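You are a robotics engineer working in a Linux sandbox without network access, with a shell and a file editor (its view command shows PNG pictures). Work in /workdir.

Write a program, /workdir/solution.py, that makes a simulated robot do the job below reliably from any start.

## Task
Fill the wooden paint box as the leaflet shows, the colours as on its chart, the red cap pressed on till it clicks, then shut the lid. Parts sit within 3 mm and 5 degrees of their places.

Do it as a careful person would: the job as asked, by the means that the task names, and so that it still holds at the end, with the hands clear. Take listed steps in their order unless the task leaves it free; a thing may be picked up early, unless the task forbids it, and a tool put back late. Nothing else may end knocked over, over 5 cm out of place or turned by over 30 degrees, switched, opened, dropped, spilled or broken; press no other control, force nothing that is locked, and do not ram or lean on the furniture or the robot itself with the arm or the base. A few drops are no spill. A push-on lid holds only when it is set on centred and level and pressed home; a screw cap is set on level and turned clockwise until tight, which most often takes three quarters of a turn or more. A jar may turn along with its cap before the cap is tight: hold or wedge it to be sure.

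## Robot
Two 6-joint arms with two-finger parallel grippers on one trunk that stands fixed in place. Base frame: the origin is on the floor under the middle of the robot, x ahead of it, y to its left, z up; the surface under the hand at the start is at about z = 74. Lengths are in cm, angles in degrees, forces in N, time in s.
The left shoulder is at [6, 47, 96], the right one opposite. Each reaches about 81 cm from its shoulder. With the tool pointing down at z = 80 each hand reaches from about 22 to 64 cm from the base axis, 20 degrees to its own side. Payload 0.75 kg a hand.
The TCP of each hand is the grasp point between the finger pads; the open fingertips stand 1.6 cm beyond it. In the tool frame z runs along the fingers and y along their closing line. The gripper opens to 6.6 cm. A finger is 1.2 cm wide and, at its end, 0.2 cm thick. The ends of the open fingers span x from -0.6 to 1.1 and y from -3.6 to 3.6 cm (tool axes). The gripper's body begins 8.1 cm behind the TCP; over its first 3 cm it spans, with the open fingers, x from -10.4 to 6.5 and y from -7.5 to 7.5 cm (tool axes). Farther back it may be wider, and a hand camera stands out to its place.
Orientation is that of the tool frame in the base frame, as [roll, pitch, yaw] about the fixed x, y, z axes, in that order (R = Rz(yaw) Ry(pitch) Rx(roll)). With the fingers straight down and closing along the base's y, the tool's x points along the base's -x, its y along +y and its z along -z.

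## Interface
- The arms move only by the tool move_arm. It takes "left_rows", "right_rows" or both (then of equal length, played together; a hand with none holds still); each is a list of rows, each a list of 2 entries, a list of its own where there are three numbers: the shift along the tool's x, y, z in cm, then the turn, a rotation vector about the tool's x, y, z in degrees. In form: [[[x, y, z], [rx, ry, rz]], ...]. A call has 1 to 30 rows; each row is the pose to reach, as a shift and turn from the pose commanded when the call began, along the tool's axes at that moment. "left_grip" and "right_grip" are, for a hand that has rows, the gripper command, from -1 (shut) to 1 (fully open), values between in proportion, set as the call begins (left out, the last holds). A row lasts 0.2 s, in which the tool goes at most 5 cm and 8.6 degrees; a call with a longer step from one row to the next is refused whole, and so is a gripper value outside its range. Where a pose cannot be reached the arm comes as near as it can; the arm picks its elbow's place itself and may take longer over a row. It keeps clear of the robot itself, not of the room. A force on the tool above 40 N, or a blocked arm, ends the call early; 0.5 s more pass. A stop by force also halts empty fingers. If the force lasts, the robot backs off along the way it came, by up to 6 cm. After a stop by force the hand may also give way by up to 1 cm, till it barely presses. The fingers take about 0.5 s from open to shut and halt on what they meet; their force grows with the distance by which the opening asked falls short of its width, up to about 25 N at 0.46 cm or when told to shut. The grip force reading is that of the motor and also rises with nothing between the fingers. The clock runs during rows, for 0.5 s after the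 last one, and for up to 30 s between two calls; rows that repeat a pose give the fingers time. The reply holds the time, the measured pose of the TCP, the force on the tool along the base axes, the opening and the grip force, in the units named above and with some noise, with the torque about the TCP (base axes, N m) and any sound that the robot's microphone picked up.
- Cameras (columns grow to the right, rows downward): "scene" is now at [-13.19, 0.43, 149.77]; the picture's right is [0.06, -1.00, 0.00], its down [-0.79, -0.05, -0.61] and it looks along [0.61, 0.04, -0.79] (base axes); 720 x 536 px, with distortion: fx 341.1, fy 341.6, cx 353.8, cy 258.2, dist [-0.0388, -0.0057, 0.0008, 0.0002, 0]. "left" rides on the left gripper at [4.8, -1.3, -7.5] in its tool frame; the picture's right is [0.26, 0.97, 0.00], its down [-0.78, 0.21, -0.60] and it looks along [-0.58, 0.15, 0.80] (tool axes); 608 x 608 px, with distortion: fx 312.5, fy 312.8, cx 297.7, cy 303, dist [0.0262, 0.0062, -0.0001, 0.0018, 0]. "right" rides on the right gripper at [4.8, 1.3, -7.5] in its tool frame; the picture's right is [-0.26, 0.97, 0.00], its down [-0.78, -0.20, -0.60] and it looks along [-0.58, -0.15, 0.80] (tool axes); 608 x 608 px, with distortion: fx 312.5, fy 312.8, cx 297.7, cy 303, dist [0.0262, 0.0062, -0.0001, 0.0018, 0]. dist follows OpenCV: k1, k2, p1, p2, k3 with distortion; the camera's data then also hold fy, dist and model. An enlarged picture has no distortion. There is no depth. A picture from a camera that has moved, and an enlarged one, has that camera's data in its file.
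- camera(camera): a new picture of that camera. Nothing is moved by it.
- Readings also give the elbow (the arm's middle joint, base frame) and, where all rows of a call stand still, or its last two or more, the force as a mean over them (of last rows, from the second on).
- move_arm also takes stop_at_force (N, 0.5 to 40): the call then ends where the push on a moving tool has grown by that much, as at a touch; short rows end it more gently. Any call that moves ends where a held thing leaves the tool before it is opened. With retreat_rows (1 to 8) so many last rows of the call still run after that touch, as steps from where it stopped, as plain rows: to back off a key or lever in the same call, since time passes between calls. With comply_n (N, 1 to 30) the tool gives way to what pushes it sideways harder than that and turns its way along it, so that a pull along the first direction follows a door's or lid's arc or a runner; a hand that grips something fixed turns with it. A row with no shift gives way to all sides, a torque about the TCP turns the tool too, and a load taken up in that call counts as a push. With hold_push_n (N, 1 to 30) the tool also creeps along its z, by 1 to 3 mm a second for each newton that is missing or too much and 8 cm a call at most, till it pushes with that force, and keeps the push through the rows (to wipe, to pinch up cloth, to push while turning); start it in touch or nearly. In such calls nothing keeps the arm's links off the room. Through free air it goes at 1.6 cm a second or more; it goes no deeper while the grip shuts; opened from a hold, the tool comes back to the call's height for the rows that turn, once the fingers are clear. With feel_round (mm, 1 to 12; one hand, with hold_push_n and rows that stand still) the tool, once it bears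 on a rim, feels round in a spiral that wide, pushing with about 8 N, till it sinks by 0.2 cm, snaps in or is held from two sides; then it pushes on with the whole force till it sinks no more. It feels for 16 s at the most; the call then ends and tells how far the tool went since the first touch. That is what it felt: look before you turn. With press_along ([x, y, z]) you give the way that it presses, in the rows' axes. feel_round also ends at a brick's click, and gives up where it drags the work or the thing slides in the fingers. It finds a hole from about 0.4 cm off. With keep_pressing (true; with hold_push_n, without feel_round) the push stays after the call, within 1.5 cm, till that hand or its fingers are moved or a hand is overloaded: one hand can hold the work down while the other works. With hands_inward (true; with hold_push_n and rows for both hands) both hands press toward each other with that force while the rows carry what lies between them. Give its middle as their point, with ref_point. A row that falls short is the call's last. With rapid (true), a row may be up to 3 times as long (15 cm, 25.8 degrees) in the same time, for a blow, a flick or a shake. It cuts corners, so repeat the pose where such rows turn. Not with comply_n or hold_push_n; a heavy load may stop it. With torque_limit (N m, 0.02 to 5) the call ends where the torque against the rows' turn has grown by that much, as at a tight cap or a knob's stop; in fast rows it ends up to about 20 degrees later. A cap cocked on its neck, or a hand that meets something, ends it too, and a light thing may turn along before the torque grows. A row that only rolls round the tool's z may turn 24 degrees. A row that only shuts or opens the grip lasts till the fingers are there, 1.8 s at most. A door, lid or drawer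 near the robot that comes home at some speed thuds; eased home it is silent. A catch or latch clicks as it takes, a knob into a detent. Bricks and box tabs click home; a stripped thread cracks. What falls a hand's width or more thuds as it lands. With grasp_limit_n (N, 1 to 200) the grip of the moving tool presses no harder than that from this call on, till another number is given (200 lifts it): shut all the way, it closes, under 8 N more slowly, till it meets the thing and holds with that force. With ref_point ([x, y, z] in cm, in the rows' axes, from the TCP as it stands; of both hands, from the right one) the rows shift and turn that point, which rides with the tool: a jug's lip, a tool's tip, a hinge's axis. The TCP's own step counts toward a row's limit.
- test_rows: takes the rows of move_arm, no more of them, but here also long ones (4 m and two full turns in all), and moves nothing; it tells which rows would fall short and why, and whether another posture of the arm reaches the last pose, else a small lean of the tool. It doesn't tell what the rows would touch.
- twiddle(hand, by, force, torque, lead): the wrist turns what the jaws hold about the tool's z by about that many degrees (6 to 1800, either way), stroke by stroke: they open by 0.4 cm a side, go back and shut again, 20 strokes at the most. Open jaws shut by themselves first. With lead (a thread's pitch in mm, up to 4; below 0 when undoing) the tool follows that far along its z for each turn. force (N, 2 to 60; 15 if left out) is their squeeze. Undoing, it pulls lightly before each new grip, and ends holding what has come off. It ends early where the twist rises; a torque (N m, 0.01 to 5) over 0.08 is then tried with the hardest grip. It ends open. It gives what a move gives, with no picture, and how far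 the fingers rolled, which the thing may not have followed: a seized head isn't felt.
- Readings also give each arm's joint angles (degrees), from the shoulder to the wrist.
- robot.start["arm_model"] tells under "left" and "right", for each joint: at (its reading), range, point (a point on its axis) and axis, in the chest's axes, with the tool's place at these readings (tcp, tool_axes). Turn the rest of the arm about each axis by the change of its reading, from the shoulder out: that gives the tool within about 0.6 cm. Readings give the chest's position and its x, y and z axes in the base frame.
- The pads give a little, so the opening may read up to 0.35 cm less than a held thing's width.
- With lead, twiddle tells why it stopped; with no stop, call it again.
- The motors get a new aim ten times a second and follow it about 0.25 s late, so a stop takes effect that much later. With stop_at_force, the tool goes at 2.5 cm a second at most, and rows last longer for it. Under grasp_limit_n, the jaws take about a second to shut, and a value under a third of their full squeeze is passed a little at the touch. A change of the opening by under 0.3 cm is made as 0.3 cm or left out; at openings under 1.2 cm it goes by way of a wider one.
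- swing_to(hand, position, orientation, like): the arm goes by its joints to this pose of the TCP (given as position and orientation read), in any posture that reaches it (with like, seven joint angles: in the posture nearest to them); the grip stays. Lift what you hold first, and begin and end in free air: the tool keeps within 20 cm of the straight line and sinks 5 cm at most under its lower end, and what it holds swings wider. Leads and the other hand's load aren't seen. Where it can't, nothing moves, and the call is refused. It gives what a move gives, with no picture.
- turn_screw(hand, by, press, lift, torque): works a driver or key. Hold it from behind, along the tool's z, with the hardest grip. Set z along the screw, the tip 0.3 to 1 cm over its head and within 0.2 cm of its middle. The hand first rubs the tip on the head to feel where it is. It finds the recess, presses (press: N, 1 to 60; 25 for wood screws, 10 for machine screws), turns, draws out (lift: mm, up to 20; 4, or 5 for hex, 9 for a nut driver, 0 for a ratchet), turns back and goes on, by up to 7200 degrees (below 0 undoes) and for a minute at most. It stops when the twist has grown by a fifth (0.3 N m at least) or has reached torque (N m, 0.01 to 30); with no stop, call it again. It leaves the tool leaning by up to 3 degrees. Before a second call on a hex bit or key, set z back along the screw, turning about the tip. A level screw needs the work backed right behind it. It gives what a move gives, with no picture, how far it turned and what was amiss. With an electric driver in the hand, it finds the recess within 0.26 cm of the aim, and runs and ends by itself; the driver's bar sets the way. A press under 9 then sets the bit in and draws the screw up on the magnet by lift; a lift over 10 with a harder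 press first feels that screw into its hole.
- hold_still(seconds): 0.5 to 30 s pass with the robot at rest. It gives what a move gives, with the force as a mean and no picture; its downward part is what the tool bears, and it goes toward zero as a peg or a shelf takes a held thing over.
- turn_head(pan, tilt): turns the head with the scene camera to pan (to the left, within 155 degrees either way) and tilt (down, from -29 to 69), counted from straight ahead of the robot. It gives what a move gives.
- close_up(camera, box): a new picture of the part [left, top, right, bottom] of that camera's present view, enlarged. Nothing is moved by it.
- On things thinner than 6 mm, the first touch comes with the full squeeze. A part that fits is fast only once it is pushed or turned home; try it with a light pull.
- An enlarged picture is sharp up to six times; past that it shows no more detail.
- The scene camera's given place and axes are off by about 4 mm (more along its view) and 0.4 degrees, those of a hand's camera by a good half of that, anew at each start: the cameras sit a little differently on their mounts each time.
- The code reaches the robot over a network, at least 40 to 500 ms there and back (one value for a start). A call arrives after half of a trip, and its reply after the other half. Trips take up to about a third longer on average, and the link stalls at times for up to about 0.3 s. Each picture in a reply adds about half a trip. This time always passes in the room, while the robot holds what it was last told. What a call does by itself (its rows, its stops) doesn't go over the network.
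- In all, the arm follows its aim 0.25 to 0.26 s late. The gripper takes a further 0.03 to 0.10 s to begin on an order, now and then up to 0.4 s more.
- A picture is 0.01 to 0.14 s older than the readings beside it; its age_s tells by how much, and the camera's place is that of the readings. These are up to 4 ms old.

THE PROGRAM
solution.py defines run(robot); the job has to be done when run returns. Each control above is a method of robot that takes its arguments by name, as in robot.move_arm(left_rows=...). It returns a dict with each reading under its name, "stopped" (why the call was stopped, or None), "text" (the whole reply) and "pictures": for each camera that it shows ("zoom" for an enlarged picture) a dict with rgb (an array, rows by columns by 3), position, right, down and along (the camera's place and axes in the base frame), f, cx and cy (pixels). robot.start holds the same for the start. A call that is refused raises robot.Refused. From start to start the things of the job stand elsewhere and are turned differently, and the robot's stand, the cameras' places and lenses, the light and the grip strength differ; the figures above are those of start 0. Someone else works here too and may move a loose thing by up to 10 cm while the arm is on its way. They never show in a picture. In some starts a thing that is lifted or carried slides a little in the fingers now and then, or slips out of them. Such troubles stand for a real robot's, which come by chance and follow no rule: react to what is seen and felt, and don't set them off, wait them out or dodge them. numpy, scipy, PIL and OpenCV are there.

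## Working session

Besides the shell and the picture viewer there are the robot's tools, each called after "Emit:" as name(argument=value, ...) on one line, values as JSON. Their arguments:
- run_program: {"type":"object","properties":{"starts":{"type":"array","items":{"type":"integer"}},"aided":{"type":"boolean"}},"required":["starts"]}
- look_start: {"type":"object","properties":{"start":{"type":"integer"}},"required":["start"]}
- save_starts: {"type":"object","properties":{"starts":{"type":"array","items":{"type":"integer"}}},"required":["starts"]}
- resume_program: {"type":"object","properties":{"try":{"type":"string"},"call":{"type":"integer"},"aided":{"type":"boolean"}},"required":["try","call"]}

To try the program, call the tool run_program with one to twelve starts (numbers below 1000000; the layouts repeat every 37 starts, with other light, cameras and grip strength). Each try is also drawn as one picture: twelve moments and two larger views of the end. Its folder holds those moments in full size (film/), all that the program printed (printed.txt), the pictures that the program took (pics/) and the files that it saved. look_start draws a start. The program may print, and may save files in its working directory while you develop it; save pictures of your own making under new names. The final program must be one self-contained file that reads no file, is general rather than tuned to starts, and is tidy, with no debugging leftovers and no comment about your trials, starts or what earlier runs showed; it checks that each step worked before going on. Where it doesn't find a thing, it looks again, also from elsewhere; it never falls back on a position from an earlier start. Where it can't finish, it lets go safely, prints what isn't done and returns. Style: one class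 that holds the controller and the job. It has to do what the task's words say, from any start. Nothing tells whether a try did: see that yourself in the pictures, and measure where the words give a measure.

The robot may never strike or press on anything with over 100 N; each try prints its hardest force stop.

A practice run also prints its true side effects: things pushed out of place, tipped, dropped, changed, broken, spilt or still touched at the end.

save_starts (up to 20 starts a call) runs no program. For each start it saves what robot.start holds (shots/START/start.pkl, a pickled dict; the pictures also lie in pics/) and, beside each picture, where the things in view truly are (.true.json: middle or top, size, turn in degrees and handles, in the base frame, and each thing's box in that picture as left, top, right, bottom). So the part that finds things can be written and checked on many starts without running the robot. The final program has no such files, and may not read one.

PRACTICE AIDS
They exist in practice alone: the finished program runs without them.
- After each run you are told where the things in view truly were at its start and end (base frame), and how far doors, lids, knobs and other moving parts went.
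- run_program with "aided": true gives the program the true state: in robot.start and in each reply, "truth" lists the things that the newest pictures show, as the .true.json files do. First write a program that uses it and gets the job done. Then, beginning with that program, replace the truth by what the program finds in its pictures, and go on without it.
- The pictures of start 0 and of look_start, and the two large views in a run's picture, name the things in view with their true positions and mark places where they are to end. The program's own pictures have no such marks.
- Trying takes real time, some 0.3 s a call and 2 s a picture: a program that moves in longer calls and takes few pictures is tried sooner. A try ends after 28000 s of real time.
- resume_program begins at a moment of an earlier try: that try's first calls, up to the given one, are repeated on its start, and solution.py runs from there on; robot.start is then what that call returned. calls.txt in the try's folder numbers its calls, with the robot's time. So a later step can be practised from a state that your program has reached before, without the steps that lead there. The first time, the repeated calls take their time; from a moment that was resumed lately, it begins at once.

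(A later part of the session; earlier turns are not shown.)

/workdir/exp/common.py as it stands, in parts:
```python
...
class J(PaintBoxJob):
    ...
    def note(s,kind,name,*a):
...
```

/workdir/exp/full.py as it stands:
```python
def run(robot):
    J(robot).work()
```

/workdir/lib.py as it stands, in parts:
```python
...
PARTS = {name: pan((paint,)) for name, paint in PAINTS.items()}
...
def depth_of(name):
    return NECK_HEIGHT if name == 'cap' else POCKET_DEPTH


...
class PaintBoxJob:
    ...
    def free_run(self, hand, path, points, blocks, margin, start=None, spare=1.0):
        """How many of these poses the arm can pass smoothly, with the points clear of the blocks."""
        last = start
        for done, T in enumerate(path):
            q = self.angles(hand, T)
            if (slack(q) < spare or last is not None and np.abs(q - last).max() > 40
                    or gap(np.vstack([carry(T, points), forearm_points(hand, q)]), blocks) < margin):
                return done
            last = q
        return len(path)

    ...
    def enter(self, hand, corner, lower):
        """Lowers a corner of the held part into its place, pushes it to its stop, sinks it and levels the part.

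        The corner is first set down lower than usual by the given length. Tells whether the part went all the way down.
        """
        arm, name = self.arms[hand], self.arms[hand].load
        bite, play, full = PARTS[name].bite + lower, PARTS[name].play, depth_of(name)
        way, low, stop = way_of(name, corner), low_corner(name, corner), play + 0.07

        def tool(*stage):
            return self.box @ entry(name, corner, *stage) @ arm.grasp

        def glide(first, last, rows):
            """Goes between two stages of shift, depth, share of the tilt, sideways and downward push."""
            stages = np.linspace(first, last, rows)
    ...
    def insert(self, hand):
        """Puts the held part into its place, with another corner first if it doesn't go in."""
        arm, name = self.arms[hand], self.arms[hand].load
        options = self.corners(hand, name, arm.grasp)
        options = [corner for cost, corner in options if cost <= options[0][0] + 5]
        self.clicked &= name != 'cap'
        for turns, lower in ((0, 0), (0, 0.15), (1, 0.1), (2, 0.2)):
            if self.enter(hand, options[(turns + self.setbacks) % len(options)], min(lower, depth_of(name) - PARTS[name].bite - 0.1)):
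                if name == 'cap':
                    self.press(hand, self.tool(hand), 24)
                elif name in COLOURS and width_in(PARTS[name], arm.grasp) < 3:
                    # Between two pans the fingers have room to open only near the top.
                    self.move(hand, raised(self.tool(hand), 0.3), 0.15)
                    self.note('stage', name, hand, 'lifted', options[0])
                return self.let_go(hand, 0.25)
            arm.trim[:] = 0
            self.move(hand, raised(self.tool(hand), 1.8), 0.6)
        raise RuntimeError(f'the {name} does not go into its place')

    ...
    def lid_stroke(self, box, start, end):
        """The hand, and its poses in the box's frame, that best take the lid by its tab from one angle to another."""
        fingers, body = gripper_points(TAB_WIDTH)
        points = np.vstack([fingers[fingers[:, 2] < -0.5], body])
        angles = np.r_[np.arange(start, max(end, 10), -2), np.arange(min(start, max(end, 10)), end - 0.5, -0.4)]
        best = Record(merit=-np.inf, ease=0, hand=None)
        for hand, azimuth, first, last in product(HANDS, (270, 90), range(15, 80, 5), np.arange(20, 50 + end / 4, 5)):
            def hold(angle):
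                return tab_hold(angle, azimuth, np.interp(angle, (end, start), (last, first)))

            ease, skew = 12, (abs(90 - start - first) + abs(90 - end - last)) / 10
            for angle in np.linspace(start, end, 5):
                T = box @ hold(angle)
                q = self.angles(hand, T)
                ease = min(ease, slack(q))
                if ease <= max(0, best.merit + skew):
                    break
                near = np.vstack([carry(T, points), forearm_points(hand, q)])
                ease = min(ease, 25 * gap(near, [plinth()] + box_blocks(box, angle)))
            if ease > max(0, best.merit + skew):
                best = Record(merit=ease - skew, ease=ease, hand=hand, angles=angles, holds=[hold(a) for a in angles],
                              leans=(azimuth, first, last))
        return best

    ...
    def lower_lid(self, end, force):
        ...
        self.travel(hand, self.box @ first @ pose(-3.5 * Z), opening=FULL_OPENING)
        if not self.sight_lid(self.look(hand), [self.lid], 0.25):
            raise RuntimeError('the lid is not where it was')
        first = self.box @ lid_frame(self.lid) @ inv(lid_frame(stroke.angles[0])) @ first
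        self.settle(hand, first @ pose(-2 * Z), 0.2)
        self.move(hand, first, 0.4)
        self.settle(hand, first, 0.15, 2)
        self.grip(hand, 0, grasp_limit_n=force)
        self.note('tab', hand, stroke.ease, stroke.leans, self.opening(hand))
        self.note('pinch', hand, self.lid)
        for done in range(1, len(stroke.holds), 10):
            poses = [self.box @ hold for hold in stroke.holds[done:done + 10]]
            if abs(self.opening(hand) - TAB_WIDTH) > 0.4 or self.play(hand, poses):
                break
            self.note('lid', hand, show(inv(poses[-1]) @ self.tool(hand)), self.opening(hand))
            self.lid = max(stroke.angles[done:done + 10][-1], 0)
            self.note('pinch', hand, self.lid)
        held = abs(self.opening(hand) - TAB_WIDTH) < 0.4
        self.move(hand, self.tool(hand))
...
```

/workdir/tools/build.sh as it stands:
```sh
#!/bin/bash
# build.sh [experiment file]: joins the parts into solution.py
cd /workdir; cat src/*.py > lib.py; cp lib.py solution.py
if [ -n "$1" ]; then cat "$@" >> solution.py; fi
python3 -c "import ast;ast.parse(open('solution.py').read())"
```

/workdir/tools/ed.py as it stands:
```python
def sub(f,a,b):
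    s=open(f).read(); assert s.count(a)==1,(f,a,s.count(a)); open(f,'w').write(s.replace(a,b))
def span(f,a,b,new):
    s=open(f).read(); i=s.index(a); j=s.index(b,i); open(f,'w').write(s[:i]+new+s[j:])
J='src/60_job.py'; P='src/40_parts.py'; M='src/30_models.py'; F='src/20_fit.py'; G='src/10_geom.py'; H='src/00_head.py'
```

```bash
cd /workdir; for s in 145 161 181 144 153 172; do echo "=== $s"; grep -E " (tab|box lid|lid angle) |STOP|SOUND" runs/036_start$s/log.txt | sed 's/np.float64//' | cut -c1-140; cat runs/036_start$s/printed.txt; done; python3 - <<'E'
import cv2,glob,numpy as np
rows=[]
for s in (145,161,181,144,153,172):
    fs=sorted(glob.glob(f'runs/036_start{s}/n*_box_pinch.jpg'))
    L=[l.split() for l in open(f'runs/036_start{s}/log.txt') if 'PINCH' in l]
    ps=sorted(glob.glob(f'runs/036_start{s}/pics/*_right.png')+glob.glob(f'runs/036_start{s}/pics/*_left.png'))
    ps=ps[-7:]
    ims=[cv2.resize(cv2.imread(f)[150:330,190:420],None,fx=1,fy=1,interpolation=cv2.INTER_CUBIC) for f in ps]
    ims=[(255*(i/255)**0.6).astype(np.uint8) for i in ims]
    rows+= [np.hstack(ims)]
cv2.imwrite('view/a.png',np.vstack(rows))
E
```

```text
=== 145
 198.7 #83 box lid [-0.05  0.06  0.27] [ 0.6 -0.1 -0. ] met 0.84 n 334  tilt 111
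 207.5 #88 tab right 12 (270, 15, (20.0)) 3.2
 210.2 #90 PINCH 111 tab in tool [ 0.12 -0.06 -0.7 ] planned [-0.02  0.13 -0.5 ] tip in lid [-0.06  0.49  0.51] met 0.68 n 172
 214.5 #93 PINCH 92 tab in tool [ 0.45  0.06 -0.87] planned [ 0.23  0.12 -0.61] tip in lid [0.06 0.68 0.7 ] met 0.85 n 295
 218.8 #96 PINCH 72 tab in tool [ 0.25  0.16 -0.51] planned [ 0.1   0.08 -0.61] tip in lid [0.16 0.51 0.26] met 0.94 n 399
 221.8 #99 PINCH 68 tab in tool [ 0.18  0.18 -0.34] planned [ 0.05  0.07 -0.57] tip in lid [0.17 0.35 0.17] met 0.88 n 382
 228.8 #105 box lid [ 0.17  0.21 -0.05] [ 0.8  0.3 -0.1] met 0.78 n 479  tilt 67
 239.6 #111 tab right 12 (270, 20, (35.0)) 3.2
 240.8 #113 PINCH 67 tab in tool [-0.27 -0.09 -0.57] planned [ 0.4  -0.12 -0.46] tip in lid [-0.1   0.57 -0.27] met 0.87 n 378
 245.1 #116 PINCH 48 tab in tool [-0.74 -0.07  0.25] planned [-0.29 -0.13 -0.38] tip in lid [-0.06 -0.46 -0.63] met 0.79 n 385
 249.5 #119 PINCH 28 tab in tool [-0.52 -0.28  0.18] planned [-0.68 -0.29 -0.83] tip in lid [-0.27 -0.48 -0.29] met 0.84 n 228
 253.8 #122 PINCH 10 tab in tool [-0.15 -0.12 -0.77] planned [-0.49 -0.12 -0.97] tip in lid [-0.13  0.39 -0.68] met 0.78 n 193
 258.2 #125 PINCH 6 tab in tool [-0.06 -0.09 -0.82] planned [-0.33 -0.11 -0.95] tip in lid [-0.1   0.43 -0.7 ] met 0.76 n 191
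 262.6 #128 PINCH 2 tab in tool [-0.01 -0.1  -0.89] planned [-0.1  -0.1  -0.73] tip in lid [-0.1   0.49 -0.74] met 0.77 n 191
 265.9 #131 PINCH 0 tab in tool [-0.25 -0.13 -1.27] planned [-0.06 -0.12 -0.79] tip in lid [-0.13  0.52 -1.18] met 0.79 n 193
 275.5 #139 box lid [-0.03  0.08  0.28] [-0.4 -0.  -0.1] met 0.81 n 576  
 275.5 #139 lid angle 0.3942582896839491 [39.89 -9.38 75.61] [  0.    0.  -93.5]
=== 161
 188.0 #83 box lid [ 0.13 -0.15  0.12] [-1.3 -0.2 -0.1] met 0.84 n 279  tilt 113
 197.4 #89 tab right 12 (270, 50, (20.0)) 3.18
 200.1 #91 PINCH 113 tab in tool [ 0.   -0.2  -1.15] planned [-0.15 -0.   -0.71] tip in lid [-0.22  0.39  1.07] met 0.32 n 52
 206.3 #94 PINCH 92 tab in tool [ 1.04 -0.09 -1.67] planned [ 0.06 -0.05 -0.68] tip in lid [-0.11  0.87  1.77] met 0.79 n 190
 212.2 #97 PINCH 72 tab in tool [ 0.79 -0.01 -0.35] planned [-0.35  0.06 -0.74] tip in lid [-0.02  0.35  0.79] met 0.89 n 413
 216.6 #100 PINCH 68 tab in tool [ 0.7   0.01 -0.02] planned [ 0.22  0.06 -0.78] tip in lid [0.01 0.07 0.7 ] met 0.87 n 419
 225.4 #106 box lid [ 0.08 -0.17 -0.19] [ 2.2  0.3 -0.1] met 0.69 n 422  tilt 65
 234.0 #111 tab right 12 (270, 20, (45.0)) 3.18
 236.7 #113 PINCH 65 tab in tool [ 0.    0.19 -0.19] planned [ 0.06  0.04 -0.76] tip in lid [ 0.19  0.19 -0.01] met 0.81 n 356
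 241.0 #116 PINCH 48 tab in tool [ 0.12  0.36 -0.83] planned [ 0.33  0.06 -0.73] tip in lid [ 0.36  0.83 -0.08] met 0.67 n 288
 245.3 #119 PINCH 28 tab in tool [-0.23  0.34  0.36] planned [ 0.07  0.04 -0.68] tip in lid [ 0.34 -0.43 -0.03] met 0.82 n 184
 249.6 #122 PINCH 10 tab in tool [ 0.16  0.58 -0.56] planned [-0.09  0.02 -0.7 ] tip in lid [ 0.57  0.54 -0.24] met 0.78 n 200
 253.8 #125 PINCH 6 tab in tool [ 0.17  0.01 -0.56] planned [-0.01 -0.03 -0.64] tip in lid [ 0.01  0.52 -0.25] met 0.78 n 195
 258.1 #128 PINCH 2 tab in tool [ 0.47 -0.22 -0.51] planned [-0.01 -0.12 -0.69] tip in lid [-0.23  0.7  -0.04] met 0.76 n 199
 261.4 #131 PINCH 0 tab in tool [ 0.3  -0.16 -0.72] planned [ 0.14 -0.15 -0.57] tip in lid [-0.17  0.71 -0.3 ] met 0.78 n 201
 271.0 #139 box lid [-0.04 -0.01 -0.01] [-0.4  0.  -0.5] met 0.76 n 537  
 271.0 #139 lid angle 0.3750047029344051 [42.87 -3.78 75.87] [  0.   0. -95.]
=== 181
 256.3 #114 box lid [-0.    0.08 -0.2 ] [-0.   0.1  0. ] met 0.87 n 377  tilt 112
 265.8 #119 tab left 3.659884351786644 (90, 70, (25.0)) 3.18
 268.7 #121 PINCH 112 tab in tool [-0.66  0.01 -0.45] planned [-0.34  0.05 -0.89] tip in lid [-0.01 -0.68  0.41] met 0.86 n 173
 275.3 #124 PINCH 92 tab in tool [-0.64  0.08 -0.49] planned [-0.37  0.04 -0.89] tip in lid [-0.08 -0.22  0.78] met 0.80 n 219
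 281.9 #127 PINCH 72 tab in tool [-0.74  0.08 -1.04] planned [-0.19  0.01 -0.74] tip in lid [-0.09  0.92  0.88] met 0.73 n 330
 287.1 #130 PINCH 68 tab in tool [-0.63  0.08 -0.96] planned [-0.17  0.07 -0.71] tip in lid [-0.08  0.96  0.64] met 0.76 n 332
 297.0 #136 box lid [-0.06  0.06  0.05] [ 2.2 -0.2  0.1] met 0.72 n 435  tilt 65
 307.6 #142 tab left 12 (90, 25, (45.0)) 3.18
 310.5 #144 PINCH 65 tab in tool [-0.41  0.11 -1.04] planned [-0.45  0.02 -0.71] tip in lid [-0.11  1.02  0.46] met 0.79 n 338
 315.7 #147 PINCH 48 tab in tool [-0.25 -0.24 -1.  ] planned [-0.39 -0.02 -0.55] tip in lid [0.24 1.03 0.06] met 0.88 n 316
 320.8 #150 PINCH 28 tab in tool [-0.38  0.05 -0.45] planned [-0.14 -0.14 -0.53] tip in lid [-0.05  0.57  0.13] met 0.70 n 226
 325.9 #153 PINCH 10 tab in tool [-0.42 -0.13 -0.22] planned [ 0.01 -0.22 -0.68] tip in lid [0.13 0.44 0.17] met 0.60 n 160
 331.0 #156 PINCH 6 tab in tool [-0.42 -0.21 -0.17] planned [-0.13 -0.22 -0.63] tip in lid [0.22 0.41 0.19] met 0.65 n 177
 336.1 #159 PINCH 2 tab in tool [-0.22 -0.34 -0.64] planned [-0.32 -0.23 -0.6 ] tip in lid [ 0.34  0.61 -0.29] met 0.59 n 155
 340.3 #162 PINCH 0 tab in tool [-0.34 -0.32 -0.28] planned [-0.7  -0.28 -0.44] tip in lid [0.32 0.44 0.05] met 0.54 n 148
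 355.6 #171 box lid [ 0.07  0.73 -0.34] [-0.6  0.   0.6] met 0.69 n 543  
 355.6 #171 lid angle 0.6405786765049102 [48.42 -0.11 75.32] [   0.     0.  -109.2]
=== 144
 243.8 #108 box lid [ 0.01  0.12 -0.14] [0. 0. 0.] met 0.86 n 393  tilt 112
 253.5 #113 tab left 5.6625134493746 (90, 70, (25.0)) 3.18
 256.3 #115 PINCH 112 tab in tool [-0.63  0.07 -0.32] planned [-0.33  0.04 -0.77] tip in lid [-0.06 -0.65  0.27] met 0.86 n 176
 262.6 #118 PINCH 92 tab in tool [-0.63  0.07 -0.28] planned [-0.21  0.06 -0.63] tip in lid [-0.07 -0.32  0.61] met 0.83 n 231
 269.0 #121 PINCH 72 tab in tool [-0.52  0.1  -0.99] planned [-0.12  0.05 -0.69] tip in lid [-0.1   0.89  0.67] met 0.75 n 324
 274.0 #124 PINCH 68 tab in tool [-0.57  0.09 -0.91] planned [-0.1   0.08 -0.72] tip in lid [-0.09  0.9   0.58] met 0.82 n 350
 283.3 #130 box lid [-0.03  0.13  0.09] [ 1.6 -0.   0. ] met 0.73 n 450  tilt 66
 296.3 #138 tab left 12 (90, 25, (45.0)) 3.19
 299.1 #140 PINCH 66 tab in tool [-0.19 -0.   -0.51] planned [-0.11  0.02 -0.67] tip in lid [0.   0.51 0.21] met 0.65 n 275
 303.9 #143 PINCH 48 tab in tool [ 0.17 -0.23 -1.12] planned [-0.31 -0.01 -0.53] tip in lid [ 0.23  1.07 -0.35] met 0.90 n 309
 308.8 #146 PINCH 28 tab in tool [-0.04  0.15 -0.57] planned [-0.31 -0.05 -0.39] tip in lid [-0.14  0.54 -0.2 ] met 0.61 n 198
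 313.6 #149 PINCH 10 tab in tool [-0.03 -0.21 -0.76] planned [-0.13 -0.17 -0.64] tip in lid [ 0.22  0.6  -0.46] met 0.77 n 191
 318.5 #152 PINCH 6 tab in tool [-0.06 -0.13 -0.68] planned [-0.2  -0.19 -0.64] tip in lid [ 0.14  0.55 -0.41] met 0.59 n 149
 323.3 #155 PINCH 2 tab in tool [-0.04 -0.18 -0.83] planned [-0.22 -0.22 -0.66] tip in lid [ 0.19  0.63 -0.54] met 0.62 n 154
 327.3 #158 PINCH 0 tab in tool [-0.12 -0.45 -0.49] planned [-0.45 -0.21 -0.52] tip in lid [ 0.45  0.44 -0.24] met 0.54 n 144
 342.1 #167 box lid [ 0.16  0.57 -0.02] [-0.7 -0.   0.6] met 0.69 n 548  
 342.1 #167 lid angle 0.6925692268895386 [49.6   0.72 75.54] [   0.     0.  -109.7]
=== 153
 197.3 #95 box lid [-0.08  0.11 -0.19] [0.1 0.1 0. ] met 0.75 n 349  tilt 112
 206.4 #101 tab right 9.345421060581643 (90, 60, (20.0)) 3.19
 209.1 #103 PINCH 112 tab in tool [ 0.54  0.4  -1.43] planned [ 0.02  0.12 -0.76] tip in lid [-0.4   0.8   1.31] met 0.76 n 182
 214.6 #106 PINCH 92 tab in tool [-0.05 -0.03 -0.04] planned [-0.23  0.06 -0.66] tip in lid [ 0.03 -0.01  0.06] met 0.54 n 146
 220.2 #109 PINCH 72 tab in tool [ 0.09 -0.11 -0.51] planned [-0.14  0.01 -0.55] tip in lid [ 0.11  0.52 -0.04] met 0.68 n 299
 224.5 #112 PINCH 68 tab in tool [ 0.07  0.02 -0.41] planned [-0.   -0.01 -0.5 ] tip in lid [-0.02  0.4  -0.09] met 0.74 n 342
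 244.1 #120 box lid [0.02 0.4  0.4 ] [-0.3 -0.3  0.1] met 0.87 n 524  tilt 68
 252.7 #125 tab left 12 (270, 25, (45.0)) 3.19
 255.3 #127 PINCH 68 tab in tool [-0.26 -0.07 -0.59] planned [-0.   -0.02 -0.51] tip in lid [-0.07  0.61 -0.23] met 0.85 n 368
 259.4 #130 PINCH 48 tab in tool [-0.44  0.12 -0.18] planned [ 0.23 -0.02 -0.4 ] tip in lid [ 0.12  0.11 -0.46] met 0.86 n 405
 263.5 #133 PINCH 28 tab in tool [-0.52  0.41  0.25] planned [-0.62  0.2  -0.72] tip in lid [ 0.4  -0.48 -0.33] met 0.80 n 145
 267.6 #136 PINCH 10 tab in tool [-0.32  0.34 -0.35] planned [-0.35  0.14 -0.72] tip in lid [ 0.34  0.07 -0.47] met 0.73 n 189
 271.6 #139 PINCH 6 tab in tool [-0.12  0.37 -0.76] planned [-0.31  0.14 -0.75] tip in lid [ 0.37  0.48 -0.6 ] met 0.76 n 192
 275.8 #142 PINCH 2 tab in tool [ 0.07 -0.3  -0.95] planned [-0.23  0.01 -0.69] tip in lid [-0.3   0.72 -0.63] met 0.69 n 170
 278.9 #145 PINCH 0 tab in tool [-0.02  0.17 -0.87] planned [ 0.12  0.04 -0.46] tip in lid [ 0.16  0.6  -0.63] met 0.73 n 188
 288.4 #153 box lid [ 0.13  0.44 -0.39] [-0.4  0.   0.1] met 0.83 n 593  
 288.4 #153 lid angle 0.39306623084563574 [44.71 -1.08 75.06] [  0.    0.  -94.5]
=== 172
 201.2 #82 box lid [ 0.06 -0.09 -0.02] [-0.1 -0.1 -0. ] met 0.78 n 366  tilt 112
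 212.9 #89 tab left 12 (90, 55, (20.0)) 3.17
 215.8 #91 PINCH 112 tab in tool [ 0.09 -0.2  -1.49] planned [-0.19 -0.04 -0.85] tip in lid [0.21 0.49 1.41] met 0.74 n 173
 222.1 #94 PINCH 92 tab in tool [-0.3   0.1  -0.96] planned [-0.15  0.   -0.83] tip in lid [-0.12  0.56  0.83] met 0.62 n 163
 228.3 #97 PINCH 72 tab in tool [-0.49  0.1  -1.06] planned [-0.14 -0.01 -0.91] tip in lid [-0.1   1.03  0.55] met 0.81 n 350
 233.2 #100 PINCH 68 tab in tool [-0.37  0.06 -0.91] planned [-0.34  0.08 -0.9 ] tip in lid [-0.06  0.92  0.33] met 0.83 n 349
 250.1 #107 box lid [-0.16  0.19  0.12] [ 0.2 -0.2  0.1] met 0.61 n 376  tilt 67
 260.2 #112 tab left 12 (270, 20, (45.0)) 3.19
 263.1 #114 PINCH 67 tab in tool [ 0.01  0.12 -0.4 ] planned [ 0.1  -0.06 -0.72] tip in lid [ 0.12  0.4  -0.  ] met 0.86 n 390
 267.8 #117 PINCH 48 tab in tool [ 0.15 -0.43 -0.88] planned [ 0.11 -0.03 -0.61] tip in lid [-0.43  0.89 -0.08] met 0.78 n 345
 272.8 #120 PINCH 28 tab in tool [ 0.04  0.   -0.49] planned [-0.08  0.01 -0.62] tip in lid [ 0.    0.45 -0.19] met 0.63 n 131
 277.6 #123 PINCH 10 tab in tool [ 0.13  0.42 -0.59] planned [-0.11  0.11 -0.66] tip in lid [ 0.43  0.54 -0.28] met 0.79 n 203
 282.3 #126 PINCH 6 tab in tool [ 0.14  0.22 -0.58] planned [-0.14  0.13 -0.7 ] tip in lid [ 0.22  0.52 -0.29] met 0.67 n 176
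 287.1 #129 PINCH 2 tab in tool [ 0.39  0.25 -0.45] planned [ 0.05  0.15 -0.58] tip in lid [ 0.25  0.59 -0.05] met 0.82 n 219
 291.0 #132 PINCH 0 tab in tool [ 0.3   0.24 -0.79] planned [ 0.22  0.13 -0.47] tip in lid [ 0.25  0.76 -0.34] met 0.72 n 186
 301.4 #140 box lid [ 0.1  -0.84  1.11] [ 0.3 -0.   0.4] met 0.80 n 570  
 301.4 #140 lid angle -0.3009424495590804 [43.    0.4  76.77] [ -0.   -0.  -93.9]
```

View /workdir/view/a.png

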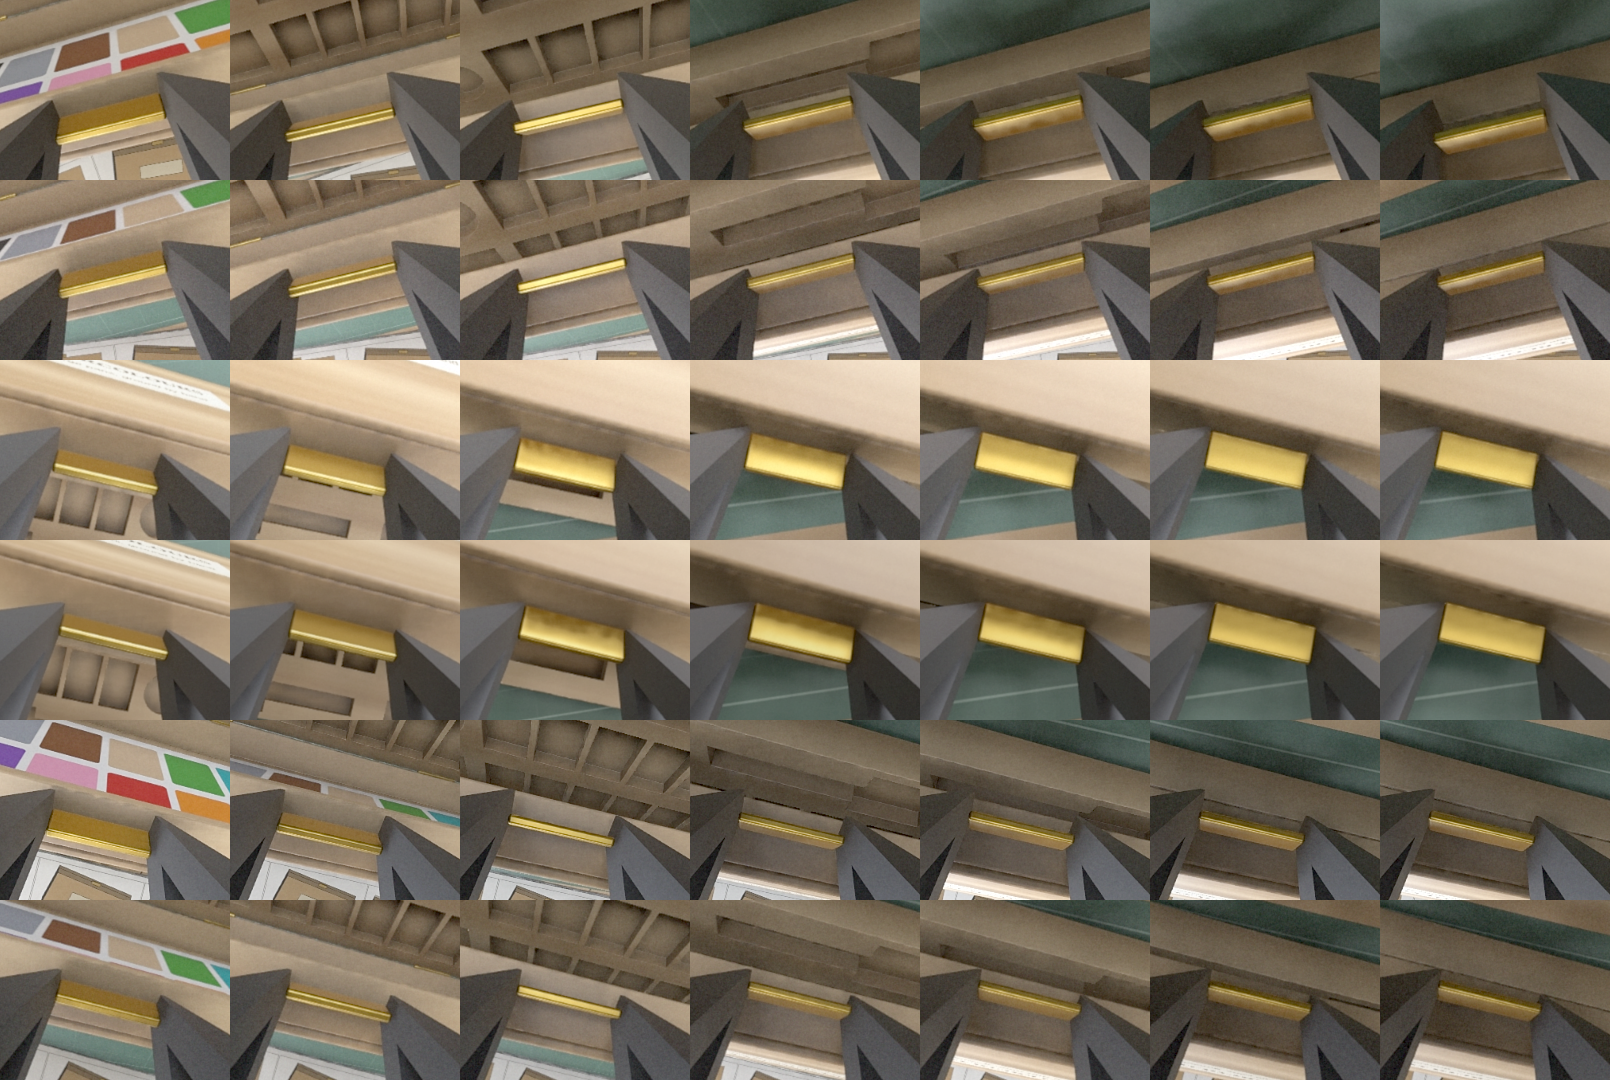

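```bash
cd /workdir; python3 - <<'E'
import sys; sys.path.insert(0,'tools')
from ed import *
sub(J,"        self.note('pinch', hand, self.lid)\n        for done","        for done")
sub(J,"            self.note('pinch', hand, self.lid)\n","")
sub(J,"stroke.ease, stroke.leans, self","stroke.ease, self")
sub(J,""", holds=[hold(a) for a in angles],
                              leans=(azimuth, first, last))""",", holds=[hold(a) for a in angles])")
sub(J,'''            if self.enter(hand, options[(turns + self.setbacks) % len(options)], min(lower, depth_of(name) - PARTS[name].bite - 0.1)):''','''            if self.enter(hand, options[(turns + self.setbacks) % len(options)], lower):''')
sub(J,"bite, play, full = PARTS[name].bite + lower, PARTS[name].play, depth_of(name)","play, full = PARTS[name].play, depth_of(name)\n        bite = min(PARTS[name].bite + lower, full - 0.15)")
E
tools/build.sh exp/common.py exp/full.py
```

```text
(no output)
```

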